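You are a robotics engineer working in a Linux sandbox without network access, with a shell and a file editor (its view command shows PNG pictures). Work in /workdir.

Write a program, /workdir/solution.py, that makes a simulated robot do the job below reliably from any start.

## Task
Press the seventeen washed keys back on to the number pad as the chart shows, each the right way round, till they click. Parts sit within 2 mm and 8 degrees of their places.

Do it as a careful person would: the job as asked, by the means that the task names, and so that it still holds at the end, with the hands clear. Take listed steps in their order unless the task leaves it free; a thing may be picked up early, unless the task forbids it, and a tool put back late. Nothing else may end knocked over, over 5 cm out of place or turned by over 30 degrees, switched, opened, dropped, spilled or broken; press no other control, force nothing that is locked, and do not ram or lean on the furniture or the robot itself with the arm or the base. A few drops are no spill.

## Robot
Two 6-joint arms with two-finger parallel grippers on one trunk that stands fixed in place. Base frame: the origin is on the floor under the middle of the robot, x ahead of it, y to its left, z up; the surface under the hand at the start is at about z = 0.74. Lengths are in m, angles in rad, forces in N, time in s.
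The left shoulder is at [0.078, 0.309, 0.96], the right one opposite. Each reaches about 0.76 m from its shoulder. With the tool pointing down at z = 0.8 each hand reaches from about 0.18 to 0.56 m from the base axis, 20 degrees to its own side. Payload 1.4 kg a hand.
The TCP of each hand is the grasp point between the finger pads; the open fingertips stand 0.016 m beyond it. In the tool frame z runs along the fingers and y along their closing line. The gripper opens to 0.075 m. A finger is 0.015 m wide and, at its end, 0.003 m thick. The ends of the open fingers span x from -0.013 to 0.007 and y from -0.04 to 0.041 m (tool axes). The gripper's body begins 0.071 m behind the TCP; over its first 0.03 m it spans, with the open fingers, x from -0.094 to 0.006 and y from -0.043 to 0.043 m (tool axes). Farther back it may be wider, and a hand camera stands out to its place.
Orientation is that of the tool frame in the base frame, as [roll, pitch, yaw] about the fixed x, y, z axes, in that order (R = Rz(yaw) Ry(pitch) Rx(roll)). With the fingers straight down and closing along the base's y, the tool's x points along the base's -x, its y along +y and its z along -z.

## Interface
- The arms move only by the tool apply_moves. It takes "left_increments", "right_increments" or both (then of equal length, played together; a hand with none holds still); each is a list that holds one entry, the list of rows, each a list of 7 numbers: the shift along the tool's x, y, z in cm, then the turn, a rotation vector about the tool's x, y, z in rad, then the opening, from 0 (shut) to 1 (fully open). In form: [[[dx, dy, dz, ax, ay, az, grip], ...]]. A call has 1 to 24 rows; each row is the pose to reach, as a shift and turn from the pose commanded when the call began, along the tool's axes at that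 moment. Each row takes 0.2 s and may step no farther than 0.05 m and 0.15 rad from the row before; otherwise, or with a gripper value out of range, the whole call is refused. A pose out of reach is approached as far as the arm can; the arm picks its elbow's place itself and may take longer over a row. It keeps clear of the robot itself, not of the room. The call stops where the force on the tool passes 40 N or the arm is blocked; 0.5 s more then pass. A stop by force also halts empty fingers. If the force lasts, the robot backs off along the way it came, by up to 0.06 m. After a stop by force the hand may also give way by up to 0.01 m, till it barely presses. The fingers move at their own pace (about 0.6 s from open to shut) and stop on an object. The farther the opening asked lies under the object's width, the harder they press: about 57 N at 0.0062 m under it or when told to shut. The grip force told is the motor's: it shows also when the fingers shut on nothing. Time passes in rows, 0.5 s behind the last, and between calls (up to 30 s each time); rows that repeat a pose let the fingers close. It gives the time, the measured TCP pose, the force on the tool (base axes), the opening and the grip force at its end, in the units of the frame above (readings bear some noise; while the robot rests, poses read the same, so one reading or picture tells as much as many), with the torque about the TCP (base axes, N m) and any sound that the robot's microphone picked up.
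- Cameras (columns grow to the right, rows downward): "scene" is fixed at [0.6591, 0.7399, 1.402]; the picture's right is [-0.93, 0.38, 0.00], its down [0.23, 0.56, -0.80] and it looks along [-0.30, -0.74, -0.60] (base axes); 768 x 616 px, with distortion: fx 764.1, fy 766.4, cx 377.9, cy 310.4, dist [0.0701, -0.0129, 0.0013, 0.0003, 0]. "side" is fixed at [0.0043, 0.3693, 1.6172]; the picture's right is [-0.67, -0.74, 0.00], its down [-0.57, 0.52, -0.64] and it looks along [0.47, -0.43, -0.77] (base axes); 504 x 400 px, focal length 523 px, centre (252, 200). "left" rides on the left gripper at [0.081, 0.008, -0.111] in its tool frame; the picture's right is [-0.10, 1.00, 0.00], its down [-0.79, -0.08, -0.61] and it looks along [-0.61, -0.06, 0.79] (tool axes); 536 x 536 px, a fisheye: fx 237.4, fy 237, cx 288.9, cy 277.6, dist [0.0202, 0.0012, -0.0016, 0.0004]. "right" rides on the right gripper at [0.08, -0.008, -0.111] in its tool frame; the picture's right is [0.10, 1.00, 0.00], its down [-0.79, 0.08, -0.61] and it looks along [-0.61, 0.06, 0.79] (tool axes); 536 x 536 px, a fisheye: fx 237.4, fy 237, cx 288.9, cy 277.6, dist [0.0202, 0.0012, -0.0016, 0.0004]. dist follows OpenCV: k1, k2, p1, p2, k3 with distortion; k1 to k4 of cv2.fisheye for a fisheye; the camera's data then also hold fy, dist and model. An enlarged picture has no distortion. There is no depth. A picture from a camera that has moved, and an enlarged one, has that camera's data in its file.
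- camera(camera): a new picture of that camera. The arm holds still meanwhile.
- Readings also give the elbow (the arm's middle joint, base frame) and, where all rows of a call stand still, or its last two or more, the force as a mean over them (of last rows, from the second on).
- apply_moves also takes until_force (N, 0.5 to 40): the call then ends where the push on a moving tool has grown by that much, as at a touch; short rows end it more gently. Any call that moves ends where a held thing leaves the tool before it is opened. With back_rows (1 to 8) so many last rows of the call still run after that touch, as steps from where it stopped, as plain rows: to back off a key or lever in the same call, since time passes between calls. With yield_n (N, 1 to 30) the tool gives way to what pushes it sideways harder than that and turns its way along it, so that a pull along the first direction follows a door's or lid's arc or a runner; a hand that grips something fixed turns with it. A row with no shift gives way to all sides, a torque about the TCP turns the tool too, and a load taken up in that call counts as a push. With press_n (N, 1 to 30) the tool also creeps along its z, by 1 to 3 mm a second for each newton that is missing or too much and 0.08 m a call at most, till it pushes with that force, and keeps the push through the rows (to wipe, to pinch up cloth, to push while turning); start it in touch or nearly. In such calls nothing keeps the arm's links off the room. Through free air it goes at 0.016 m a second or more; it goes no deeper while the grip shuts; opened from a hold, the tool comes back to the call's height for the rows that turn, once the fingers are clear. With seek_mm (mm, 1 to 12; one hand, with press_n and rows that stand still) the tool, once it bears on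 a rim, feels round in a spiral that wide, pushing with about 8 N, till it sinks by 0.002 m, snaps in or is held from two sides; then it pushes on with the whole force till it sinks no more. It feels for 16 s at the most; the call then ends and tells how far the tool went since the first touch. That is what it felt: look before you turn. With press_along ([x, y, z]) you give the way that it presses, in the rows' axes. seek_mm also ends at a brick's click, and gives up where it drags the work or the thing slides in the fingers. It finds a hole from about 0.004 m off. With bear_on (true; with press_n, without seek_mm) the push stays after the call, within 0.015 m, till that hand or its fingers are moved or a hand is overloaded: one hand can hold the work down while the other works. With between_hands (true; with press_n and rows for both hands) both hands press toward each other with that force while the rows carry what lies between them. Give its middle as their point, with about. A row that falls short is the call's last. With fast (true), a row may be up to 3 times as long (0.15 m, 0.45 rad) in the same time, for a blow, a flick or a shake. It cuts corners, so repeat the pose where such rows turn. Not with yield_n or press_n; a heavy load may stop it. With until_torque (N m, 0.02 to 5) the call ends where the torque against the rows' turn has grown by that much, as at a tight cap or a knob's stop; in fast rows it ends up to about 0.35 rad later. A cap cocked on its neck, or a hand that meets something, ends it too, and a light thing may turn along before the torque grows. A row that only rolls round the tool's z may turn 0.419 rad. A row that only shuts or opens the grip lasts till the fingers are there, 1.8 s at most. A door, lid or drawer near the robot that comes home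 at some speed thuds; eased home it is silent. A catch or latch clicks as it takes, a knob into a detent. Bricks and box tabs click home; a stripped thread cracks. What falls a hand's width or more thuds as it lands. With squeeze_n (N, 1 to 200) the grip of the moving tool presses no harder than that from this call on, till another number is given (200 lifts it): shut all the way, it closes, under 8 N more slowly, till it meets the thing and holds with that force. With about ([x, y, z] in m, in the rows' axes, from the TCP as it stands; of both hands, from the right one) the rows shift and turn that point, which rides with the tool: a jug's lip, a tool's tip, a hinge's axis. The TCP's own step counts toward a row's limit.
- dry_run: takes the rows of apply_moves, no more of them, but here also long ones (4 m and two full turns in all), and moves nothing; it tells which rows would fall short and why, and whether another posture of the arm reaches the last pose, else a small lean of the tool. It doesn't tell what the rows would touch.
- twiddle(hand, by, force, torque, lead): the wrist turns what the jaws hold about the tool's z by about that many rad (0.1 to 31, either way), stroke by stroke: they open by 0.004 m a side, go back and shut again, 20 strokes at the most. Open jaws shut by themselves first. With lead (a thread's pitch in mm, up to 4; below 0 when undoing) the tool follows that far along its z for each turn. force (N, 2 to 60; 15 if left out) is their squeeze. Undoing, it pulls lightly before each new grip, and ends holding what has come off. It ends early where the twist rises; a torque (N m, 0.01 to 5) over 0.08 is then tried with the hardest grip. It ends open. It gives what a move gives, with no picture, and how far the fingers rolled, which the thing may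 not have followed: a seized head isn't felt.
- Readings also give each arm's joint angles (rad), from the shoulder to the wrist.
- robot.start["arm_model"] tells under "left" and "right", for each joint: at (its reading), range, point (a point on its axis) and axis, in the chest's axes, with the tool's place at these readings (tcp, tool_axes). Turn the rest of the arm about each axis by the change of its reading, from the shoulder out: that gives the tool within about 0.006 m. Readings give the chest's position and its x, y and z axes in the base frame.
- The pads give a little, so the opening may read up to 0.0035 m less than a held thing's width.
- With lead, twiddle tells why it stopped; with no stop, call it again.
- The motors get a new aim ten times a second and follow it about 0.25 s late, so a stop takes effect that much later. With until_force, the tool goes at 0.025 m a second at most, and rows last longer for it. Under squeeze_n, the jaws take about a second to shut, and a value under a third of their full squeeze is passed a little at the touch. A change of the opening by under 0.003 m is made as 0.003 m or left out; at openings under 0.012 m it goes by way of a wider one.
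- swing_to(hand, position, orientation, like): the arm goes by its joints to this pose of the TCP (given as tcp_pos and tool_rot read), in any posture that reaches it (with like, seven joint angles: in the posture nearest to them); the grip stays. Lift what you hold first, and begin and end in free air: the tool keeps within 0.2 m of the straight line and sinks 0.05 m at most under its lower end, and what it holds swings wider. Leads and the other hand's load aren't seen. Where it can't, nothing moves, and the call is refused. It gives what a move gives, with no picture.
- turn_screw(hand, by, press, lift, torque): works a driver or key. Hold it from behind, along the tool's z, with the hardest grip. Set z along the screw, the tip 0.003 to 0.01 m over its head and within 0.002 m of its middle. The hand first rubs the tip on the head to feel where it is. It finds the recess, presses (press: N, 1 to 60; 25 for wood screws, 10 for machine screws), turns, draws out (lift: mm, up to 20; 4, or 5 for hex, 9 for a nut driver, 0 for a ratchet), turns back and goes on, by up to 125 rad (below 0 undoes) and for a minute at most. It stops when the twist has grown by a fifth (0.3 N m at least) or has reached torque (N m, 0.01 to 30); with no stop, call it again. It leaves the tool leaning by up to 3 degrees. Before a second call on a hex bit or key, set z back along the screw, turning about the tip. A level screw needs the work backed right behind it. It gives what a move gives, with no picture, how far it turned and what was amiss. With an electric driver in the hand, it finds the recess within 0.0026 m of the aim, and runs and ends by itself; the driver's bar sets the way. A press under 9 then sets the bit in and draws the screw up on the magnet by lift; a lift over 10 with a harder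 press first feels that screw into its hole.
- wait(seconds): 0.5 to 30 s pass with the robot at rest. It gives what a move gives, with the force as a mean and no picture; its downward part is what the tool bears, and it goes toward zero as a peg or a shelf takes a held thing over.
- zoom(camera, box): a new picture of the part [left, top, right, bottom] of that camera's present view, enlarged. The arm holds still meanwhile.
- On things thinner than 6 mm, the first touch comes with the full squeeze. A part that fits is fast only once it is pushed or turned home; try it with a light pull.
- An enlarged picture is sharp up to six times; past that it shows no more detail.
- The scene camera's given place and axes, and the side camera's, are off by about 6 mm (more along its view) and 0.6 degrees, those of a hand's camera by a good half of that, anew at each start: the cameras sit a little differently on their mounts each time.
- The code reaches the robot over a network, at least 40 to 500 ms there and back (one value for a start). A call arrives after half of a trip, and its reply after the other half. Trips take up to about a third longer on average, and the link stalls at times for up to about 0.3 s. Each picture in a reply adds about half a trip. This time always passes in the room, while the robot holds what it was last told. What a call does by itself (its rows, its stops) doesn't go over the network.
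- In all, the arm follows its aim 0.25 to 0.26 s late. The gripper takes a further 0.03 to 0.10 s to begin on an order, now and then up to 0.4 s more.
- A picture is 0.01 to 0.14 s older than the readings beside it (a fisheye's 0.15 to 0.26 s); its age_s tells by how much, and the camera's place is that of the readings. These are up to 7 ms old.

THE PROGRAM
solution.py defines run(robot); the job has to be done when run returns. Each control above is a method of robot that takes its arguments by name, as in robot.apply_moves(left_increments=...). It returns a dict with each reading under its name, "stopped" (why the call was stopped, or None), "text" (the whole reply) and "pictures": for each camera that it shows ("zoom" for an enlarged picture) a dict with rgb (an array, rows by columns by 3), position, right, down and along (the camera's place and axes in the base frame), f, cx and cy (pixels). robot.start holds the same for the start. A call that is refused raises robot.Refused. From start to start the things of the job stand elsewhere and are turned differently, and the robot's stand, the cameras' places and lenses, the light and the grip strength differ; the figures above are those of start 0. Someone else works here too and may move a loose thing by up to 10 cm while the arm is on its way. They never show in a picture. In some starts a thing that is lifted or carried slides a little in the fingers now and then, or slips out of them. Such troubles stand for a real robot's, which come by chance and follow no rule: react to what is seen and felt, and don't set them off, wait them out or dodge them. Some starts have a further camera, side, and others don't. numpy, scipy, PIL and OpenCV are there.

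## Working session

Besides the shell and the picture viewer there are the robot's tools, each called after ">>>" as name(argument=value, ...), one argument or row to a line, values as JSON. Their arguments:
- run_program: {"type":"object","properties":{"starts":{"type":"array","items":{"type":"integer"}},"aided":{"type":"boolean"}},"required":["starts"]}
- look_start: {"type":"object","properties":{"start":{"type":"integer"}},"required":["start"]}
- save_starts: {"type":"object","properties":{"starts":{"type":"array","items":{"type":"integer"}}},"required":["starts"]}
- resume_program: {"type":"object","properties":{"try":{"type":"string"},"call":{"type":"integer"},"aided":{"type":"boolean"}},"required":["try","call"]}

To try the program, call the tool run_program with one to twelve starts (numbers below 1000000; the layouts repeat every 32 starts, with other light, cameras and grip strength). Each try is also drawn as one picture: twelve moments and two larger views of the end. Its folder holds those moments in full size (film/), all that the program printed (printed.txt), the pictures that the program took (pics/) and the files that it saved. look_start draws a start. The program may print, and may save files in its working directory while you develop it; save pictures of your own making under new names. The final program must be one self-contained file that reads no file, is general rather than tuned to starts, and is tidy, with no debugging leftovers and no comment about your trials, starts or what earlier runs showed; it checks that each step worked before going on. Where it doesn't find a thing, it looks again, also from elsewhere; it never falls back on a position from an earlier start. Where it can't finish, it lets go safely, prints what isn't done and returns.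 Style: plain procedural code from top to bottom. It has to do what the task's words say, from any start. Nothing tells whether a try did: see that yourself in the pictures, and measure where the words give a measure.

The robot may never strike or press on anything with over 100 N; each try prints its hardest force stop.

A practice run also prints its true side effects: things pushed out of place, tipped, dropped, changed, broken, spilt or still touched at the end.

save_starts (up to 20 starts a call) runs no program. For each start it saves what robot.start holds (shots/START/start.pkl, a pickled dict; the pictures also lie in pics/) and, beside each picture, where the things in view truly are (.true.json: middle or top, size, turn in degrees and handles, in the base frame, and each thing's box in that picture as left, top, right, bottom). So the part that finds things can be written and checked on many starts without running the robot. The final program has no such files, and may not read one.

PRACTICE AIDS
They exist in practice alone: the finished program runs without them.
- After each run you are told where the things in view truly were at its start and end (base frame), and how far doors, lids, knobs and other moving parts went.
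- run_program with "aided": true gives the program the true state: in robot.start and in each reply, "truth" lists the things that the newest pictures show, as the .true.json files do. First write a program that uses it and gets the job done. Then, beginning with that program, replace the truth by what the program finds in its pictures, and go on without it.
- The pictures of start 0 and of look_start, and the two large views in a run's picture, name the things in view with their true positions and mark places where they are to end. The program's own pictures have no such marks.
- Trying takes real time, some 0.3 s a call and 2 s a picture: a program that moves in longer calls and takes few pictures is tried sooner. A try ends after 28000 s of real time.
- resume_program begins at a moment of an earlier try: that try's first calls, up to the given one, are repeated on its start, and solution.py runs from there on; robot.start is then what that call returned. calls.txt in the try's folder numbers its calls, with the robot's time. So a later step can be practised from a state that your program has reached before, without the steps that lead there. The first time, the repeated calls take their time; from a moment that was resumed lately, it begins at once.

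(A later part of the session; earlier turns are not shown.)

```bash
cd /workdir && cat src/10_head.py src/20_geometry.py src/30_arm.py && head -c 1500 src/15_legends.py
```

```text
"""Put the seventeen keys back on the number pad.

The arms' readings are only roughly right, so each arm is calibrated against the pad with its own hand camera,
and every key is taken and set on its stem by sight. Poses are 4 x 4 matrices in a world frame that is fixed by
the first sight of the pad. The frames of the pad and of a key have x to the right and y up, as they are read.
A twist is a shift and a rotation vector, both along the world's axes.
"""
import functools
import itertools

import cv2
import numpy as np
from scipy.spatial import ConvexHull
from scipy.spatial.transform import Rotation

MM = 0.001
DEG = np.pi / 180
UP = np.array([0.0, 0.0, 1.0])
BENCH_Z = 0.74

# The chart: row and column of each key's middle, its width and height in key places, and its colour.
CHART = {
    "Num": (0, 0, 1, 1, "blue"), "/": (0, 1, 1, 1, "grey"), "x": (0, 2, 1, 1, "grey"), "-": (0, 3, 1, 1, "grey"),
    "7": (1, 0, 1, 1, "white"), "8": (1, 1, 1, 1, "white"), "9": (1, 2, 1, 1, "white"),
    "4": (2, 0, 1, 1, "white"), "5": (2, 1, 1, 1, "white"), "6": (2, 2, 1, 1, "white"), "+": (1.5, 3, 1, 2, "grey"),
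    "1": (3, 0, 1, 1, "white"), "2": (3, 1, 1, 1, "white"), "3": (3, 2, 1, 1, "white"),
    "0": (4, 0.5, 2, 1, "white"), "Del": (4, 2, 1, 1, "white"), "Enter": (3.5, 3, 1, 2, "orange"),
}
# Quarter turns after which a key looks the same.
SAME_AFTER = {"/": 2, "-": 2, "+": 2, "x": 1}
PITCH = 19.05 * MM
# Heights over the bench: the middle of a stem, its top, and the underside of a key that has clicked home.
STEM_Z = 27.5 * MM
STEM_TOP = 29.3 * MM
SEAT_Z = 25.7 * MM
# Half width, half length and height of the pad in its holder, with its keys on.
PAD_BOX = np.array([50, 68, 40]) * MM
# A square key is the hull of three rings of balls: their distance from its middle and their height.
KEY_RINGS = np.array([(8.05, 0.95), (7.88, 5.9), (5.95, 13.1)]) * MM
KEY_ROUNDING = 0.95 * MM
KEY_HEIGHT = 14.05 * MM
LEGEND_Z = 14.45 * MM
# Turns that lay a standing key on a sloping side, or on its top.
FALLEN_TILTS = np.array([(105, 0, 0), (0, 105, 0), (180, 0, 0)]) * DEG
# Sections of a finger in the tool frame: z, least and greatest x, thickness, in mm.
FINGER_SECTIONS = [(16, -4, 6, 2), (-9, -25, 6.5, 6), (-60, -70, 7, 29)]
FINGERTIP = np.array([5.6, 0.9, 15.6]) * MM
# The point between the fingertips' corners that are lowest when the hand leans forward.
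PINCH = np.array([6, 0, 16]) * MM
FULL_GAP = 0.075

# ---------------------------------------------------------------- geometry

def rotation(vector):
    return cv2.Rodrigues(np.asarray(vector, float))[0]


def frame(axes=None, origin=(0, 0, 0)):
    pose = np.eye(4)
    pose[:3, :3] = np.eye(3) if axes is None else axes
    pose[:3, 3] = origin
    return pose


def inverse(pose):
    return frame(pose[:3, :3].T, -pose[:3, :3].T @ pose[:3, 3])


def placed(pose, points):
    return np.asarray(points, float) @ pose[:3, :3].T + pose[:3, 3]


def nudged(pose, twist):
    return frame(rotation(twist[3:]) @ pose[:3, :3], pose[:3, 3] + twist[:3])


def shifted(pose, shift):
    return frame(pose[:3, :3], pose[:3, 3] + shift)


def twist_between(start, end):
    turn = cv2.Rodrigues(end[:3, :3] @ start[:3, :3].T)[0].ravel()
    return np.concatenate([end[:3, 3] - start[:3, 3], turn])


def twist_carrier(lever):
    """Matrix that turns a twist about one point into the twist about a point `lever` away from it."""
    carrier = np.eye(6)
    carrier[:3, 3:] = np.cross(lever, np.eye(3))
    return carrier


def orthonormal(columns):
    left, _, right = np.linalg.svd(np.array(columns, float).T)
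    return left @ right


def yaw_of(pose):
    return np.arctan2(pose[1, 0], pose[0, 0])


def tilt_of(pose):
    return np.arccos(np.clip(pose[2, 2], -1, 1))


def tool_axes(heading, lean):
    """Fingers that close level and point down, leaning toward `heading`; the camera looks that way too."""
    return rotation(UP * heading) @ rotation([0, -lean, 0]) @ np.diag([-1.0, 1.0, -1.0])


@functools.cache
def key_corners(size):
    """Points whose convex hull is a key of this width and height (in key places)."""
    extra = (np.array(size) - 1) * PITCH / 2
    ball = [(np.cos(round_z) * np.cos(rise), np.sin(round_z) * np.cos(rise), np.sin(rise))
            for round_z in np.linspace(0, np.pi / 2, 5) for rise in np.linspace(-np.pi / 2, np.pi / 2, 11)]
    corner = np.vstack([np.append(half + extra, height) + KEY_ROUNDING * np.array(ball) for half, height in KEY_RINGS])
    points = np.vstack([corner * [x, y, 1] for x in (-1, 1) for y in (-1, 1)])
    return points[ConvexHull(points).vertices]


def size_of(name):
    return CHART[name][2:4]


def body_of(name, pose):
    return placed(pose, key_corners(size_of(name)))


def middle_of(pose):
    return placed(pose, UP * KEY_HEIGHT / 2)


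def resting(size, axes, spot):
    """The pose of a key with these axes that touches the bench with its middle over `spot`."""
    lowest = (key_corners(size) @ axes[2]).min()
    return frame(axes, spot - np.append(middle_of(frame(axes))[:2], lowest))


def spot_under(name, pose):
    return np.append(middle_of(pose)[:2], body_of(name, pose)[:, 2].min())


def stands(pose):
    return tilt_of(pose) < 40 * DEG


def seat_of(job, name, height=SEAT_Z):
    row, column = CHART[name][:2]
    return job["pad"] @ frame(origin=[(column - 1.5) * PITCH, (2 - row) * PITCH, height])


def finger_pieces(gap):
    """Convex pieces of the two fingers in the tool frame."""
    pieces = []
    for side in (-1, 1):
        rings = [[(x * MM, side * (gap / 2 + y * MM), z * MM) for x in (low, high) for y in (0, thickness)]
                 for z, low, high, thickness in FINGER_SECTIONS]
        pieces += [np.array(first + second) for first, second in zip(rings, rings[1:])]
    return pieces


# ---------------------------------------------------------------- the arms and their errors

JOINTS = [0, 1, 3, 4, 5, 6]
SHOULDER = 1
# The joints that fine corrections may use, the fewest first.
TRIM_CHOICES = [[SHOULDER], [3], [4], [SHOULDER, 4], [3, 4], [SHOULDER, 3], [SHOULDER, 3, 4]]
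# Parts of an arm's error vector: place of its base, joint offsets, play, sag under its own weight, place of its
# camera, and a drift of the joints that holds only near the present posture.
BASE, OFFSET, PLAY, SAG, MOUNT, DRIFT = (slice(6 * part, 6 * part + 6) for part in range(6))
USUAL_ERROR = np.concatenate([np.zeros(12), [3, 1, 1, 1.5, 2, 1], [0, -35, 60, -100, 0, 0], np.zeros(12)]) * MM
ERROR_SPREAD = np.array([30, 30, 8, 12, 20, 70, 0, 20, 20, 50, 50, 60, 1, 0.7, 0.7, 1, 1, 1,
                         0, 20, 30, 50, 30, 0, 3, 3, 3, 6, 6, 6, 1.2, 1.2, 2, 3, 2.5, 2]) * MM
# How far the command has to lead each joint to move it down (first row) and up, as first guessed.
USUAL_LEAD = np.array([[-12, -35, -22, -25, -21, -15], [11, 25, 15, 23, 21, 15]]) * MM
STIFFNESS = np.array([80.0, 80.0, 80.0, 10.0, 10.0, 10.0])
LEAST_ELBOW = 0.42
# Outermost points of the gripper's body and of its camera, in the tool frame, and the least x that they may have.
HAND_POINTS = np.array([(x, y, z) for x, wide, z in [(-94, 43, -71), (6, 43, -71), (75, 22, -92), (100, 22, -108)]
                        for y in (-wide, wide)]) * MM
TRUNK_FRONT = 0.2


def read_tool(reading, hand):
    roll, pitch, yaw = reading[hand + "_tool_rot"]
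    return frame(rotation([0, 0, yaw]) @ rotation([0, pitch, 0]) @ rotation([roll, 0, 0]), reading[hand + "_tcp_pos"])


def chain(arm, angles):
    """Tool pose as the robot reckons it at these joint angles, and its Jacobian."""
    link = arm["chest"]
    points, axes = [], []
    for point, axis, angle in zip(arm["points"], arm["axes"], angles - arm["at"]):
        points.append(link[:3, :3] @ point + link[:3, 3])
        axes.append(link[:3, :3] @ axis)
        turn = rotation(axis * angle)
        link = link @ frame(turn, point - turn @ point)
    tool = link @ arm["tool"]
    return tool, np.hstack([np.cross(axes, tool[:3, 3] - points), axes]).T


def take_reading(arm, reading):
    hand = arm["hand"]
    angles = np.array(reading[hand + "_joint angles"])[JOINTS]
    tool, jacobian = chain(arm, angles)
    weights = np.array([4, 4, 4, 1, 1, 1])
    miss = twist_between(tool, read_tool(reading, hand)) * weights
    system = np.vstack([jacobian * weights[:, None], np.eye(6)])
    arm["motors"] = angles + np.linalg.lstsq(system, np.concatenate([miss, np.zeros(6)]), rcond=None)[0]
    arm["gap"] = reading[hand + "_finger_gap"]
    arm["heard"] += str(reading.get("heard", ""))


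def new_arm(robot, hand):
    start = robot.start
    model, picture = start["arm_model"][hand], start["pictures"][hand]
    axes = np.array(model["axis"])[JOINTS]
    limits = np.array(model["range"])[JOINTS].T
    limits[0, 2] = LEAST_ELBOW
    camera = frame(orthonormal([picture["right"], picture["down"], picture["along"]]), picture["position"])
    arm = {
        "robot": robot, "hand": hand, "lens": picture, "mount": inverse(read_tool(start, hand)) @ camera,
        "chest": frame(orthonormal(start["chest axes"]), start["chest position"]),
        "tool": frame(orthonormal(model["tool_axes"]), model["tcp"]),
        "points": np.array(model["point"])[JOINTS], "axes": axes / np.linalg.norm(axes, axis=1)[:, None],
        "at": np.array(model["at"])[JOINTS], "limits": limits,
        "error": USUAL_ERROR.copy(), "doubt": np.diag(ERROR_SPREAD ** 2), "lead": USUAL_LEAD.copy(),
        "tap": np.outer([-1, 1], [0, 6, 0, 4, 4, 0]) * MM, "heard": "", "parked": False,
    }
    arm["foot"] = placed(arm["chest"], arm["points"][0])
    take_reading(arm, start)
    arm.update(aim=arm["motors"], grip=arm["gap"])
    return arm


def play_taken(arm):
    return np.tanh((arm["aim"] - arm["motors"]) / 0.003)


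def joints_now(arm):
    return arm["motors"] - arm["error"][PLAY] * play_taken(arm)


def true_tool(arm, angles=None):
    """Best estimate of where the tool is, or would be at these joint angles, and its Jacobian."""
    angles = joints_now(arm) if angles is None else angles
    error = arm["error"]
    sag = error[SAG] * chain(arm, angles)[1][2]
    tool, jacobian = chain(arm, angles + error[OFFSET] + error[DRIFT] + sag)
    foot = frame(origin=arm["foot"])
    return nudged(foot, error[BASE]) @ inverse(foot) @ tool, jacobian


def tool_now(arm):
    return true_tool(arm)[0]


def mount_of(arm):
    return nudged(arm["mount"], arm["error"][MOUNT])


def camera_now(arm):
    """Pose of the hand's camera, and how its twist depends on the arm's error vector."""
    tool, jacobian = true_tool(arm)
    camera = tool @ mount_of(arm)
    by_joints = twist_carrier(camera[:3, 3] - tool[:3, 3]) @ jacobian
    by_base = twist_carrier(camera[:3, 3] - arm["foot"])
    by_mount = np.kron(np.eye(2), tool[:3, :3])
    return camera, np.hstack([by_base, by_joints, -by_joints * play_taken(arm), by_joints * jacobian[2],
                              by_mount, by_joints])


def learn_error(arm, measure):
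    """Iterated Kalman update. `measure()` gives the misses, in standard deviations, and their slopes."""
    before, doubt = arm["error"], arm["doubt"]
    for step in range(5):
        miss, slope = measure()
        noise = np.diag(1 + miss ** 2 / 2 * (step > 1))
        gain = np.linalg.solve(slope @ doubt @ slope.T + noise, slope @ doubt).T
        arm["error"] = before + gain @ (miss + slope @ (arm["error"] - before))
    doubt = doubt - gain @ slope @ doubt
    arm["doubt"] = (doubt + doubt.T) / 2


def bearing(arm, point):
    return np.arctan2(point[1] - arm["foot"][1], point[0] - arm["foot"][0])


def joints_near(arm, goal, angles=None, margin=0.04):
    """Joint angles near these that truly bring the tool to `goal`; short of that, its place counts before its turn."""
    low, high = arm["limits"][0] + margin, arm["limits"][1] - margin
    weights = np.repeat([1, 0.05], 3)
    rearmost = min(placed(goal, HAND_POINTS)[:, 0].min(), goal[0, 3] - 0.045)
    goal = shifted(goal, [max(TRUNK_FRONT - rearmost, 0), 0, 0])
    if angles is None:
        angles = np.array([bearing(arm, goal[:3, 3]) * arm["axes"][0][2], 0.8, 1.5, 0.4, np.pi / 2, 0.0])
    for _ in range(20):
        tool, jacobian = true_tool(arm, angles)
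        miss, slopes = twist_between(tool, goal) * weights, jacobian * weights[:, None]
        for _ in range(2):
            step = np.linalg.solve(slopes.T @ slopes + 1e-6 * np.eye(6), slopes.T @ miss)
            slopes = slopes * np.where(step < 0, angles > low, angles < high)
        angles = np.clip(angles + step / max(1, np.abs(step).max() / 0.6), low, high)
        if np.abs(step).max() < 0.002:
            break
    return angles


def joints_for(arm, goal, margin):
    """Joint angles that truly bring the tool to `goal`, or None if that is out of reach or too near the trunk."""
    angles = joints_near(arm, goal, margin=margin)
    return angles if np.abs(twist_between(true_tool(arm, angles)[0], goal)).max() < 2e-4 else None


# ---------------------------------------------------------------- moving

def restate_aim(arm):
    """Command the arm's aim outright. Rows count from the last command, which is unknown after one fell short."""
    tool, posture = chain(arm, arm["aim"])[0], np.zeros(7)
    posture[JOINTS] = arm["aim"]
    turn = Rotation.from_matrix(tool[:3, :3]).as_euler("xyz")
    try:
        take_reading(arm, arm["robot"].swing_to(hand=arm["hand"], position=tool[:3, 3].tolist(),
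                                                orientation=turn.tolist(), like=posture.tolist()))
    except arm["robot"].Refused as refusal:
        print("The", arm["hand"], "arm stays where it is:", refusal)


def send(arm, aims, gap=None, **options):
    """Command these joint aims, one a row, with the fingers at `gap`. Tells whether all rows ran."""
    arm["grip"] = arm["grip"] if gap is None else gap
    path, last = [], arm["aim"]
    for aim in aims:
        step = twist_between(chain(arm, last)[0], chain(arm, aim)[0])
        parts = int(max(np.linalg.norm(step[:3]) / 0.045, np.linalg.norm(step[3:]) / 0.14)) + 1
        path += list(np.linspace(last, aim, parts + 1)[1:])
        last = aim
    before = arm["motors"]
    for first in range(0, len(path), 24):
        part = path[first:first + 24]
        origin = inverse(chain(arm, arm["aim"])[0])
        steps = [twist_between(np.eye(4), origin @ chain(arm, aim)[0]) for aim in part]
        opening = float(np.clip(arm["grip"] / FULL_GAP, 0, 1))
        rows = [(step * [100, 100, 100, 1, 1, 1]).tolist() + [opening] for step in steps]
        reply = arm["robot"].apply_moves(**{arm["hand"] + "_increments": [rows]}, **options)
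        take_reading(arm, reply)
        fell_short = "out of reach" in reply["text"]
        whole = not (fell_short or reply["stopped"])
        arm["aim"] = part[-1] if whole else arm["motors"]
        if fell_short:
            restate_aim(arm)
        if not whole:
            break
    kept = np.ones(len(USUAL_ERROR))
    kept[DRIFT] = 0.9 * np.exp(-np.abs(arm["motors"] - before).max() / 0.3)
    arm["error"] = arm["error"] * kept
    arm["doubt"] = arm["doubt"] * np.outer(kept, kept) + np.diag((1 - kept ** 2) * ERROR_SPREAD ** 2)
    return whole


def follow(arm, path, gap=None):
    """Move the joints along `path`, with each command leading its joint by what friction takes, then relax."""
    start = joints_now(arm)
    turned_at, way, aims = start, np.zeros(6), []
    for angles in path:
        moving = (np.abs(angles - turned_at) > 0.002) | ((angles - turned_at) * way > 0)
        way = np.where(moving, np.sign(angles - turned_at), way)
        turned_at = np.where(moving, angles, turned_at)
        aims.append(angles + lead_for(arm, way))
    whole = send(arm, aims + [aims[-1]] * 2 + [path[-1] + lead_for(arm, 0.35)], gap)
    if whole:
        short = np.clip(path[-1] - joints_now(arm), -0.008, 0.008) * (np.abs(path[-1] - start) > 0.008)
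        arm["lead"] += 0.3 * short * np.array([way < 0, way > 0])
        arm["lead"] = np.clip(arm["lead"], USUAL_LEAD - 0.025, USUAL_LEAD + 0.025)
    return whole


def lead_for(arm, way):
    low, high = arm["lead"]
    return (high + low) / 2 + way * (high - low) / 2


def go(arm, *goals, stride=0.035, gap=None):
    """Move the tool through these poses on straight lines, slowing at the end of each. Tells whether it could."""
    path, tool = [joints_now(arm)], tool_now(arm)
    for goal in goals:
        twist = twist_between(tool, goal)
        rows = int(1.5 * max(np.linalg.norm(twist[:3]) / stride, np.linalg.norm(twist[3:]) / 0.12)) + 2
        for share in np.sin(np.linspace(0, np.pi / 2, rows + 1)[1:]):
            path.append(joints_near(arm, nudged(tool, twist * share), path[-1]))
        tool = goal
    return follow(arm, path[1:], gap)


def lift(arm, height):
    return go(arm, shifted(tool_now(arm), UP * height), stride=height / 3)


def set_gap(arm, gap, **options):
    return send(arm, [arm["aim"]] * 2, gap, **options)


def ramp(arm, aim, rows):
    return send(arm, list(np.linspace(arm["aim"], aim, rows + 1)[1:]) + [aim] * 3)


def point_jacobian(arm, offset):
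    """Where the point at `offset` in the tool frame is, and how it moves with the joints."""
    tool, jacobian = true_tool(arm)
    return placed(tool, offset), (twist_carrier(tool[:3, :3] @ offset) @ jacobian)[:3]


def trim_turns(slopes, miss):
    """Turns of as few joints as will take out most of this miss."""
    for joints in TRIM_CHOICES:
        turns = np.zeros(6)
        turns[joints] = np.linalg.lstsq(slopes[:, joints], miss, rcond=None)[0]
        if np.linalg.norm(miss - slopes @ turns) < 0.65:
            break
    return np.clip(turns, -0.02, 0.02)


def trim(arm, offset, target, gauge):
    """Tap the joints along until a point of the tool is at `target`, that is, `gauge @ miss` is shorter than 1.

    Tells whether it got there, and from so near that no new look is needed.
    """
    first_miss = np.linalg.norm(gauge @ (target - point_jacobian(arm, offset)[0]))
    for tap in range(16):
        point, jacobian = point_jacobian(arm, offset)
        miss = gauge @ (target - point)
        if np.linalg.norm(miss) < 1:
            dbg("     trim", tap, "%.2f -> %.2f" % (first_miss, np.linalg.norm(miss)))
            return first_miss < 3
        turns = trim_turns(gauge @ jacobian, miss)
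        start, way = joints_now(arm), np.sign(turns)
        braced = start + lead_for(arm, 0.7 * way + 0.35 * (way == 0))
        peak = start + lead_for(arm, way + 0.35 * (way == 0)) + 1.5 * turns + np.where(way < 0, *arm["tap"]) * abs(way)
        if not send(arm, [braced, peak, braced + turns, start + turns + lead_for(arm, 0.35)]):
            break
        short = np.clip(start + turns - joints_now(arm), -0.004, 0.004)
        arm["tap"] = np.clip(arm["tap"] + 0.35 * short * np.array([way < 0, way > 0]), -0.02, 0.02)
    dbg("     trim FAILED", tap, "%.2f -> %.2f" % (first_miss, np.linalg.norm(miss)))
    return False


def line_up(arm, offset, target, tolerance):
    """Trim a point of the tool to a little over `target`, on the slanting way by which the shoulder will lower it."""
    way = point_jacobian(arm, offset)[1][:, SHOULDER]
    way = way / way[2]
    gauge = np.vstack([(np.eye(3) - np.outer(way, UP))[:2] / tolerance, UP / (5 * MM)])
    return trim(arm, offset, target + 4 * MM * way, gauge)


def lower(arm, offset, height):
    """Let the shoulder alone bring a point of the tool down to `height`, or to a light touch on the way."""
    point, jacobian = point_jacobian(arm, offset)
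    first, last = arm["aim"].copy(), arm["aim"].copy()
    first[SHOULDER] = joints_now(arm)[SHOULDER] + lead_for(arm, 1)[SHOULDER]
    last[SHOULDER] = first[SHOULDER] + (height - point[2]) / jacobian[2, SHOULDER] + 0.012
    send(arm, list(np.linspace(first, last, 7)) + [last] * 3)


def bear_down(arm, offset, forces):
    """Push straight down with a point of the tool, harder each time until it clicks. Tells whether it did."""
    at_ease = joints_now(arm) + lead_for(arm, 0)
    per_newton = -point_jacobian(arm, offset)[1][2] / STIFFNESS
    for force in forces:
        whole = ramp(arm, at_ease + per_newton * force, 6)
        dbg("     press", force, arm["robot"].last.get(arm["hand"] + "_mean force"), arm["heard"], arm["gap"])
        if clicked(arm) or not whole:
            break
    ramp(arm, at_ease + per_newton, 4)
    return clicked(arm)


def clicked(arm):
    return "snap" in arm["heard"] or "click" in arm["heard"]
# Outlines of the printed legends in tenths of a mm from the middle of the key's top; "|" begins a new loop.
FIGURE_BAR = "-30,-55 30,-55 30,-44 -30,-44"
LEGENDS = {
    "0": "-3,51 -14,48 -21,40 -25,27 -26,8 -24,-5 -19,-16 -12,-23 0,-25 12,-22 20,-14 24,0 25,19 23,33 17,44 9,50 | "
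         "-3,41 2,40 7,38 9,33 11,24 9,-4 6,-11 1,-14 -5,-13 -9,-10 -12,3 -11,30 -8,38",
    "1": "-5,51 -24,38 -24,28 -8,38 -6,38 -5,-13 -7,-14 -24,-15 -25,-24 26,-25 27,-24 27,-15 11,-15 9,-13 9,51",
    "2": "-16,48 -24,41 -27,33 -26,30 -13,29 -9,38 -5,40 0,40 5,39 7,36 9,27 3,18 -15,3 -23,-7 -28,-15 -28,-25 "
         "24,-25 24,-13 -10,-13 -5,-5 14,10 20,18 24,27 24,35 21,42 14,48 6,51 -7,51",
    "3": "-3,52 -13,50 -20,46 -24,40 -27,32 -13,31 -9,38 -3,40 2,40 7,37 9,32 8,25 2,20 -8,19 -9,9 3,7 8,5 11,0 "
         "10,-9 5,-13 -2,-14 -9,-11 -14,-3 -27,-4 -28,-6 -24,-15 -18,-21 -9,-25 2,-25 10,-24 17,-21 21,-17 24,-12 "
         "26,-2 24,5 18,10 9,14 16,17 20,21 23,26 24,32 22,41 16,47 8,51",
    "4": "17,52 2,50 -30,0 -30,-7 -28,-10 4,-10 6,-12 5,-23 8,-26 19,-25 19,-11 28,-10 30,-8 30,0 27,1 22,1 19,3 "
         "19,50 | 5,35 5,2 3,1 -17,2 -17,4 3,35",
    "5": "-23,51 -26,10 -12,10 -5,14 2,14 6,12 10,9 12,-1 9,-9 2,-14 -8,-13 -14,-5 -27,-6 -26,-12 -22,-18 -13,-23 "
         "2,-25 12,-23 20,-17 24,-9 26,-2 24,12 18,21 11,25 0,26 -11,22 -10,39 -9,41 21,41 22,51",
    "6": "-1,51 -13,48 -21,40 -26,24 -26,7 -24,-7 -18,-18 -8,-24 3,-25 12,-23 20,-17 24,-9 26,1 22,14 19,18 13,22 "
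         "5,2
```

```bash
cd /workdir && cat src/40_vision.py
```

```text
# ---------------------------------------------------------------- pictures

def look(arm, centre, radius):
    """An enlarged picture of the ball of this radius round `centre`."""
    camera, lens = camera_now(arm)[0], arm["lens"]
    local = placed(inverse(camera), centre)
    distance = np.linalg.norm(local)
    angle = min(np.arccos(local[2] / distance), 50 * DEG)
    middle = local[:2] / np.linalg.norm(local[:2]) * angle * lens["f"] + [lens["cx"], lens["cy"]]
    width = lens["rgb"].shape[1]
    half = int(np.clip(np.arctan(radius / distance) * lens["f"], width / 12, width / 5))
    u, v = np.clip(middle, half, width - half).astype(int).tolist()
    picture = arm["robot"].zoom(camera=arm["hand"], box=[u - half, v - half, u + half, v + half])["pictures"]["zoom"]
    return hand_view(arm, picture)


def hand_view(arm, picture):
    rgb = cv2.GaussianBlur(np.asarray(picture["rgb"], np.float32), (0, 0), 0.7)
    view = {"rgb": rgb, "f": picture["f"], "middle": np.array([picture["cx"], picture["cy"]]), "camera": mount_of(arm)}
    view = hide(dict(view, hidden=0), finger_pieces(arm["gap"]))
    view["mount"], view["gap"] = view["camera"], arm["gap"]  # dbg
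    view["camera"] = camera_now(arm)[0]
    return view


def pixels_of(view, points):
    local = placed(inverse(view["camera"]), points)
    return local[..., :2] / np.maximum(local[..., 2:], 0.01) * view["f"] + view["middle"]


def pixel_slopes(view, points, pivot):
    """How the pixels of these points move with a twist of theirs about `pivot`: an array of n x 2 x 6."""
    axes = view["camera"][:3, :3].T
    local = placed(inverse(view["camera"]), points)
    depth = local[:, 2, None, None]
    by_shift = (axes[:2] - local[:, :2, None] / depth * axes[2]) * view["f"] / depth
    return np.concatenate([by_shift, np.cross((points - pivot)[:, None], by_shift)], axis=2)


def pixels_per_metre(view, point):
    return view["f"] / max(placed(inverse(view["camera"]), point)[2], 0.01)


def point_under(view, pixels, height):
    """Where the rays through these pixels meet the level plane at `height`."""
    flat = (np.asarray(pixels, float) - view["middle"]) / view["f"]
    rays = flat @ view["camera"][:3, :2].T + view["camera"][:3, 2]
    origin = view["camera"][:3, 3]
    return origin + rays * (height - origin[2]) / np.minimum(rays[..., 2:], -1e-3)


def sample(image, pixels):
    pixels = np.asarray(pixels, np.float32)
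    grid = pixels.reshape(len(pixels), -1, 2)
    values = cv2.remap(image, grid, None, cv2.INTER_LINEAR, borderMode=cv2.BORDER_REPLICATE)
    return values.reshape(pixels.shape[:-1] + image.shape[2:])


def outline_mask(view, bodies):
    mask = np.zeros(view["rgb"].shape[:2], np.uint8)
    for points in bodies:
        pixels = np.clip(pixels_of(view, points), -20000, 20000)
        cv2.fillConvexPoly(mask, cv2.convexHull(np.round(pixels).astype(np.int32)), 1)
    return mask


def clear_space(hidden):
    """For each pixel, how far it is from the hidden ones and from the picture's border."""
    free = 1 - hidden
    free[[0, -1]] = free[:, [0, -1]] = 0
    return cv2.distanceTransform(free, cv2.DIST_L2, 3)


def not_bench(view):
    """Mask of the pixels whose hue is not the green of the bench."""
    red, green, blue = np.log(cv2.GaussianBlur(view["rgb"], (0, 0), 0.7) + 8).transpose(2, 0, 1)
    greenness, blueness = green - 0.65 * red - 0.35 * blue, blue - red
    bench = greenness > 0.7 * np.percentile(greenness, 90)
    if not bench.any():
        return np.ones(bench.shape, np.uint8)
    other = (greenness < 0.6 * np.median(greenness[bench])) | (np.abs(blueness - np.median(blueness[bench])) > 0.45)
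    return cv2.morphologyEx(other.astype(np.uint8), cv2.MORPH_OPEN, np.ones((2, 2)))


def spots_in(view, mask, height):
    """Middles of the patches of `mask` that lie wholly in the picture, and their areas in square mm."""
    _, _, stats, middles = cv2.connectedComponentsWithStats(mask.astype(np.uint8))
    whole = np.all((stats[:, :2] > 0) & (stats[:, :2] + stats[:, 2:4] < mask.shape[::-1]), axis=1)
    local = placed(inverse(view["camera"]), point_under(view, middles[whole], height))
    per_pixel = local[:, 2] ** 3 / np.linalg.norm(local, axis=1) / (view["f"] * MM) ** 2
    return middles[whole], stats[whole, cv2.CC_STAT_AREA] * per_pixel


def hide(view, bodies):
    """The same view, with what lies behind these convex bodies left out."""
    hidden = view["hidden"] | outline_mask(view, bodies)
    return dict(view, hidden=hidden, space=clear_space(hidden))


# ---------------------------------------------------------------- seeing keys

LEGEND_STEP = 0.25 * MM


@functools.cache
def top_grid(count):
    """A square grid of points on the top of a key, in the order of a picture of its legend."""
    steps = (np.arange(count) - (count - 1) / 2) * LEGEND_STEP
    x, y = np.meshgrid(steps, -steps)
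    return np.stack([x, y, np.full_like(x, LEGEND_Z)], axis=-1)


@functools.cache
def legend_picture(name):
    """The legend on `top_grid(48)`: positive where it is lighter than its key, negative where darker."""
    loops = LEGENDS[name].split("|") + [FIGURE_BAR] * name.isdigit()
    loops = [np.array([pair.split(",") for pair in loop.split()], int) * [4, -4] + 240 for loop in loops]
    ink = cv2.fillPoly(np.zeros((481, 481), np.float32), [loop.astype(np.int32) for loop in loops], 1)
    ink = cv2.GaussianBlur(cv2.resize(ink, (48, 48), interpolation=cv2.INTER_AREA), (0, 0), 0.8)
    return ink if CHART[name][4] in ("blue", "grey") else -ink


def without_shading(picture):
    return picture - cv2.GaussianBlur(picture, (0, 0), 7)


@functools.cache
def legend_pattern(name):
    return without_shading(legend_picture(name))


def top_picture(view, pose, reach):
    """The plane of the key's top as seen from straight above, out to `reach` across the line of sight."""
    eye = placed(inverse(pose), view["camera"][:3, 3]) - UP * LEGEND_Z
    grid = top_grid(48 + 2 * round(reach / max(eye[2] / np.linalg.norm(eye), 0.35) / LEGEND_STEP))
    return without_shading(sample(view["rgb"], pixels_of(view, placed(pose, grid)))[..., 0])


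def match_legend(top, name, pose):
    """How well this legend shows in the top picture at `pose` (1 at best), and the pose shifted to where it does."""
    scores = cv2.matchTemplate(top, legend_pattern(name), cv2.TM_CCOEFF_NORMED)
    margin = len(scores) // 2
    row, column = np.array(np.unravel_index(scores[1:-1, 1:-1].argmax(), (2 * margin - 1,) * 2)) + 1
    x = column - margin + peak_offset(*scores[row, column - 1:column + 2])
    y = margin - row - peak_offset(*scores[row - 1:row + 2, column])
    return scores[row, column], pose @ frame(origin=[x * LEGEND_STEP, y * LEGEND_STEP, 0])


def peak_offset(before, peak, after):
    return np.clip((after - before) / np.maximum(2 * (2 * peak - before - after), 1e-9), -1, 1)


def legend_mark(view, name, pose, reach):
    """How well the legend shows near `pose`, the middle of its ink on the key, and the pixel where that is seen."""
    score, seen = match_legend(top_picture(view, pose, reach), name, pose)
    ink = top_grid(48)[np.abs(legend_picture(name)) > 0.4]
    whole = sample(view["space"], pixels_of(view, placed(seen, ink))).min() > 1
    facing = placed(inverse(pose), view["camera"][:3, 3])[2] > LEGEND_Z + 0.015
    return score * whole * facing, ink.mean(axis=0), pixels_of(view, placed(seen, ink.mean(axis=0)))


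def outline_of(view, size, pose):
    """Points spread along a key's outline, their pixels and its tangents."""
    corners = placed(pose, key_corners(size))
    pixels = pixels_of(view, corners)
    ring = cv2.convexHull(pixels.astype(np.float32), returnPoints=False).ravel()
    sides = pixels[np.roll(ring, -1)] - pixels[ring]
    lengths = np.linalg.norm(sides, axis=1)
    along = (np.arange(120) + 0.5) / 120 * lengths.sum()
    side = np.searchsorted(np.cumsum(lengths), along)
    rest = ((np.cumsum(lengths)[side] - along) / lengths[side])[:, None]
    points = corners[ring][side] * rest + corners[np.roll(ring, -1)][side] * (1 - rest)
    return points, pixels_of(view, points), sides[side] / lengths[side, None]


def outline_misses(view, size, pose, reach):
    """Distances in pixels from the key's outline to the nearest clear edges, and their slopes with its twist.

    Also returns the share of the outline in sight that lies on such edges. A key's sides mirror the bench, so an
    edge counts by how far it stands out from what lies outside of it. Where the key meets its shadow, none counts.
    """
    points, pixels, tangents = outline_of(view, size, pose)
    normals = tangents[:, ::-1] * [1, -1]
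    count = 2 * round(2 * reach) + 1
    steps = (np.arange(count + 12) - count // 2 - 2) / 2
    lines = pixels[:, None] + steps[:, None] * normals[:, None]
    colours = sum(sample(view["rgb"], lines + aside * tangents[:, None]) for aside in (-1.5, 0, 1.5)) / 3
    strength = np.linalg.norm(colours[:, 2:] - colours[:, :-2], axis=2)
    before, peak, after, *beyond = (strength[:, step:step + count] for step in (0, 1, 2, 5, 7, 9))
    merit = (peak + 1) / (np.max(beyond, axis=0) + 1) * np.exp(-0.25 * (steps[2:2 + count] / reach) ** 2)
    merit *= (peak > 3) & (peak >= before) & (peak >= after)
    misses = (steps[2:2 + count] + peak_offset(before, peak, after) / 2)[np.arange(len(merit)), merit.argmax(axis=1)]
    foot = placed(pose, key_corners(size))[:, 2].min()
    shadowed = (points[:, 2] < foot + 0.55 * MM) & (foot < BENCH_Z + 12 * MM)
    in_sight = (sample(view["space"], pixels) > reach + 2) & ~shadowed
    clear = in_sight & (merit.max(axis=1) > 1.2)
    slopes = np.einsum("ni,nij->nj", normals, pixel_slopes(view, points, pose[:3, 3]))
    return misses[clear], slopes[clear], np.sum(np.abs(misses[clear]) < 0.7) / max(in_sight.sum(), 50)


def fit_key(view, size, pose, spread, mark=None, reach=1.0 * MM):
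    """Fit a key's pose to its outline and to a `mark`, a point of it and its pixel.

    `spread` is how far the pose's twist may be off. Returns the pose and the share of the outline that lies on edges.
    """
    guess, stiffness = pose, np.diag(1 / np.square(spread))
    for wide in np.geomspace(max(reach * pixels_per_metre(view, pose[:3, 3]), 2), 1.2, 9).clip(1.5):
        misses, slopes, share = outline_misses(view, size, pose, wide)
        weights = 1 / (1 + (3 * misses / wide) ** 2) / 0.6 ** 2
        if mark:
            point = placed(pose, [mark[0]])
            miss = mark[1] - pixels_of(view, point)[0]
            misses, slopes = np.append(misses, miss), np.vstack([slopes, pixel_slopes(view, point, pose[:3, 3])[0]])
            weights = np.append(weights, np.full(2, (0.06 * MM * pixels_per_metre(view, point[0])) ** -2))
        normal = stiffness + slopes.T * weights @ slopes
        pull = stiffness @ twist_between(pose, guess) + slopes.T @ (weights * misses)
        pose = nudged(pose, np.linalg.solve(normal, pull))
    return pose, share


# How far the guessed pose of a key may be off: on the bench, firm in the hand, and after it has moved in the hand.
STANDING = np.array([10 * MM, 10 * MM, 3 * MM, 0.7 * DEG, 0.7 * DEG, 15 * DEG])
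HELD = np.repeat([0.15 * MM, 0.4 * DEG], 3)
SLID = np.repeat([3 * MM, 5 * DEG], 3)


def judge_key(view, name, pose, spread, reach):
    """Fit this key near `pose`. Returns how well its legend and its outline agree, and its pose."""
    score, point, pixel = legend_mark(view, name, pose, reach)
    if score > 0.6:
        across = (pixel - pixels_of(view, placed(pose, point))) / pixels_per_metre(view, placed(pose, point))
        pose = shifted(pose, view["camera"][:3, :2] @ across)
    pose, share = fit_key(view, size_of(name), pose, spread, (point, pixel) if score > 0.6 else None)
    return legend_mark(view, name, pose, 0.5 * MM)[0], share, pose


def track_key(view, name, guesses, spread, reach):
    """The pose of this key if it is seen within `reach` of one of the guessed poses, else None."""
    fits = [judge_key(view, name, guess, spread, reach) for guess in guesses]
    score, share, pose = max(fits, key=lambda fit: fit[0] + fit[1])
    keep("track", view, pose=pose, name=name, guess=guesses[0], spread=spread, reach=reach, quality=(score, share))
    return pose if share > (0.3 if score > 0.7 else 0.6) else None


def read_key(view, centre):
    """Name and pose of the key that stands upright at `centre`, or None."""
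    guesses = []
    for yaw in np.arange(0, 360, 10) * DEG:
        pose = frame(rotation(UP * yaw), [*centre[:2], BENCH_Z])
        top = top_picture(view, pose, 8 * MM)
        guesses += [(*match_legend(top, name, pose), name) for name in CHART]
    guesses.sort(key=lambda guess: -guess[0])
    fits = [(*judge_key(view, name, pose, STANDING, 1 * MM), name) for _, pose, name in guesses[:14]]
    score, share, pose, name = max(fits, key=lambda fit: fit[0] + 0.4 * fit[1])
    keep("read", view, pose=pose, name=name, centre=centre, quality=(score, share))
    dbg("  read", NPIC[0], name, "%.2f %.2f" % (score, share), pose[:3, 3] / MM, "%.0f" % (yaw_of(pose) / DEG))
    return (name, pose) if score > 0.85 and share > 0.35 else None


def read_fallen_key(view, centre, size):
    """The pose of the key of this size that lies on its side or its top at `centre`, or None."""
    patches = cv2.connectedComponents(not_bench(view))[1]
    column, row = np.clip(pixels_of(view, centre), 0, np.array(patches.shape[::-1]) - 1).astype(int)
    if not patches[row, column]:
        return None
    patch = patches == patches[row, column]
    centre = point_under(view, np.argwhere(patch).mean(axis=0)[::-1], centre[2])
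    guesses = []
    for tilt, yaw in itertools.product(FALLEN_TILTS, np.arange(0, 360, 10) * DEG):
        pose = resting(size, rotation(UP * yaw) @ rotation(tilt), [*centre[:2], BENCH_Z])
        guesses.append((np.sum(outline_mask(view, [placed(pose, key_corners(size))]) != patch), pose))
    guesses.sort(key=lambda guess: guess[0])
    pose, share = max((fit_key(view, size, pose, STANDING, reach=1.5 * MM) for _, pose in guesses[:30]),
                      key=lambda fit: fit[1])
    keep("fallen", view, pose=pose, size=size, centre=centre, quality=(0, share))
    dbg("  fallen", NPIC[0], size, "%.2f" % share, pose[:3, 3] / MM, "%.0f" % (tilt_of(pose) / DEG))
    return pose if share > 0.65 else None


# ---------------------------------------------------------------- seeing the pad and the fingers

def stem_spots(view):
    """Pixels and areas of the spots that have the colour and about the size of a stem."""
    red, green, blue = view["rgb"].transpose(2, 0, 1)
    mask = (red - np.maximum(green, blue) > 0.27 * (red + 15)) & (green - blue < 0.17 * red + 3)
    spots, areas = spots_in(view, mask, BENCH_Z + STEM_Z)
    sized = (areas > 5) & (areas < 32)
    return spots[sized], areas[sized]


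def best_shift(stems, places, reach):
    """The shift up to `reach` that lays the stems best on these places, and then their distances from them."""
    offsets = (places[None] - stems[:, None])[..., :2]
    shifts = np.vstack([[0, 0], offsets[np.linalg.norm(offsets, axis=2) < reach]])
    apart = np.linalg.norm(offsets[None] - shifts[:, None, None], axis=3)
    best = np.minimum(apart.min(axis=2), 7 * MM).sum(axis=1).argmin()
    return np.append(shifts[best], 0), apart[best]


def read_pad(view):
    """The pose of the bare pad if its stems show in `view`, else None."""
    places = point_under(view, stem_spots(view)[0], BENCH_Z + STEM_Z)
    if len(places) < len(CHART) - 1:
        return None
    fits = []
    for yaw in np.arange(0, 360, 2) * DEG:
        pad = frame(rotation(UP * yaw), [*np.median(places, axis=0)[:2], BENCH_Z])
        stems = np.array([seat_of({"pad": pad}, name, STEM_Z)[:3, 3] for name in CHART])
        shift, apart = best_shift(stems, places, 0.03)
        fits.append((np.minimum(apart.min(axis=1), 7 * MM).mean(), shifted(pad, shift)))
    miss, pad = min(fits, key=lambda fit: fit[0])
    dbg("  pad", miss / MM, pad[:3, 3] / MM, yaw_of(pad) / DEG)
    return pad if miss < 4.5 * MM else None


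def stem_marks(job, view, reach):
    """Pairs of a bare stem's middle and the pixel where it is seen."""
    stems = np.array([seat_of(job, name, STEM_Z)[:3, 3] for name in CHART if name not in job["seated"]])
    spots, areas = stem_spots(view)
    if not len(stems) or not len(spots):
        return []
    apart = best_shift(stems, point_under(view, spots, BENCH_Z + STEM_Z), reach)[1]
    paired = apart.min(axis=1) < 7 * MM
    nearest = apart.argmin(axis=1)[paired]
    return [(stem, spots[spot]) for stem, spot in zip(stems[paired], nearest)
            if areas[spot] > 0.75 * np.median(areas[nearest])
            and sample(view["space"], spots)[spot] > 4 * MM * pixels_per_metre(view, stem)]


def legend_marks(job, view, reach):
    """Pairs of the middle of a seated key's legend and the pixel where it is seen."""
    marks = {name: legend_mark(view, name, seat_of(job, name), reach) for name in job["clicked"]}
    return [(placed(seat_of(job, name), point), pixel) for name, (score, point, pixel) in marks.items() if score > 0.75]


def pad_marks(job, view, reach):
    """Points of the pad and their pixels, without those that are shifted otherwise than most."""
    among_keys = hide(view, [body_of(name, seat_of(job, name)) for name in job["seated"]])
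    marks = stem_marks(job, among_keys, reach) + legend_marks(job, view, reach)
    points, pixels = (np.array([mark[part] for mark in marks]).reshape(-1, 3 - part) for part in (0, 1))
    shifts = (pixels - pixels_of(view, points)) / pixels_per_metre(view, job["pad"][:3, 3])
    alike = np.linalg.norm(shifts - shifts[:, None], axis=2) < 0.4 * reach
    agreed = max(alike, key=np.sum, default=[])
    return points[agreed], pixels[agreed]


def fit_arm_to_pad(job, arm, view, reach):
    """Correct the arm's errors by the marks of the pad. Returns for each of them whether it then agrees."""
    def measure():
        view["camera"][:], by_error = camera_now(arm)
        slopes = -pixel_slopes(view, points, view["camera"][:3, 3]).reshape(-1, 6) @ by_error
        return (pixels - pixels_of(view, points)).ravel() / noise, slopes / noise[:, None]

    before = view["camera"].copy()  # dbg
    doubt = arm["doubt"]
    for within in (reach, 3 * MM):
        points, pixels = pad_marks(job, view, within)
        if len(points) < 2:
            return np.zeros(1, bool)
        noise = np.where(placed(inverse(job["pad"]), points)[:, 2] < STEM_TOP, 0.35, 0.7).repeat(2)
        arm["doubt"] = doubt
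        learn_error(arm, measure)
    keep("pad", view, points=points, pixels=pixels, before=before, pad=job["pad"], hand=arm["hand"], seated=set(job["seated"]))
    return np.abs(measure()[0]).reshape(-1, 2).max(axis=1) < 3.5


def fit_pad_to_view(job, view, reach):
    """Move the pad's pose to where its marks are seen."""
    guess, stiffness = job["pad"], np.diag(1 / np.square(SLID))
    for within in (reach, 5 * MM, 3 * MM, 3 * MM):
        points, pixels = pad_marks(job, view, within)
        slopes = pixel_slopes(view, points, job["pad"][:3, 3]).reshape(-1, 6) / 0.5
        pull = stiffness @ twist_between(job["pad"], guess) + slopes.T @ (pixels - pixels_of(view, points)).ravel() / 0.5
        job["pad"] = nudged(job["pad"], np.linalg.solve(stiffness + slopes.T @ slopes, pull))


def sight_pad(job, arm, view, reach):
    """Correct the arm's errors by the pad in `view`, or the pad's pose if it has moved in its holder.

    Returns how many of its marks agree.
    """
    before, pad = {"error": arm["error"], "doubt": arm["doubt"]}, job["pad"]
    for least in (2, 5):
        agree = fit_arm_to_pad(job, arm, view, reach)
        if agree.sum() >= max(0.75 * len(agree), least):
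            return agree.sum()
        arm.update(before)
        view["camera"][:] = camera_now(arm)[0]
        fit_pad_to_view(job, view, 12 * MM)
        dbg("   PAD MOVED?", NPIC[0], agree.sum(), len(agree), tw(twist_between(pad, job["pad"])))
    job["pad"] = pad
    return 0


def sight_bench(arm, name, pose):
    """Correct the arm's errors by a key that was just seen at `pose` and lies on the bench. Returns its new pose."""
    def measure():
        camera, by_error = camera_now(arm)
        foot = spot_under(name, camera @ seen)
        return (BENCH_Z - foot[2:]) / MM, (twist_carrier(foot - camera[:3, 3]) @ by_error)[2:3] / MM

    seen = inverse(camera_now(arm)[0]) @ pose
    learn_error(arm, measure)
    return camera_now(arm)[0] @ seen


def look_at_fingers(arm):
    lens = arm["lens"]
    u, v = round(lens["cx"]), round(lens["cy"] - 0.12 * lens["f"])
    half = round(0.33 * lens["f"])
    picture = arm["robot"].zoom(camera=arm["hand"], box=[u - half, v - half, u + half, v + half])["pictures"]["zoom"]
    return hand_view(arm, picture)


def sight_fingertips(arm, views):
    """Correct the camera's place on the hand by the tips of the open fingers, which are dark in all `views`."""
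    view = dict(views[0], camera=mount_of(arm))
    green = np.max([each["rgb"][..., 1] for each in views], axis=0)
    tips = np.array([(FINGERTIP + [0, arm["gap"] / 2, 0]) * [1, side, 1] for side in (-1, 1)])
    steps = np.arange(-90, 91) * 0.1 * MM * pixels_per_metre(view, tips[0])
    expected = pixels_of(view, tips)
    across = (expected[1] - expected[0]) / np.linalg.norm(expected[1] - expected[0])
    back = across[::-1] * [-1, 1]
    pixels = []
    for middle in expected:
        patch = sample(green, middle + steps[:, None, None] * back + steps[:, None] * across)
        dark = patch < (np.percentile(patch[-20:], 10) + np.median(patch[:100])) / 2
        labels = cv2.connectedComponents(dark.astype(np.uint8))[1]
        rows, columns = np.nonzero(labels == 1 + np.bincount(labels[-1], minlength=2)[1:].argmax())
        if not len(rows) or rows.min() == 0:
            return False
        pixels.append(middle + steps[rows.min()] * back + steps[columns[rows < rows.min() + 8]].mean() * across)
    pixels = np.array(pixels)
    if np.linalg.norm(np.diff(pixels - expected, axis=0)) > 0.08 * np.linalg.norm(np.diff(expected, axis=0)):
        return False

    def measure():
        view["camera"] = mount_of(arm)
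        slopes = np.zeros((4, len(USUAL_ERROR)))
        slopes[:, MOUNT] = -pixel_slopes(view, tips, view["camera"][:3, 3]).reshape(4, 6)
        return (pixels - pixels_of(view, tips)).ravel() / 0.7, slopes / 0.7

    learn_error(arm, measure)
    return True
```

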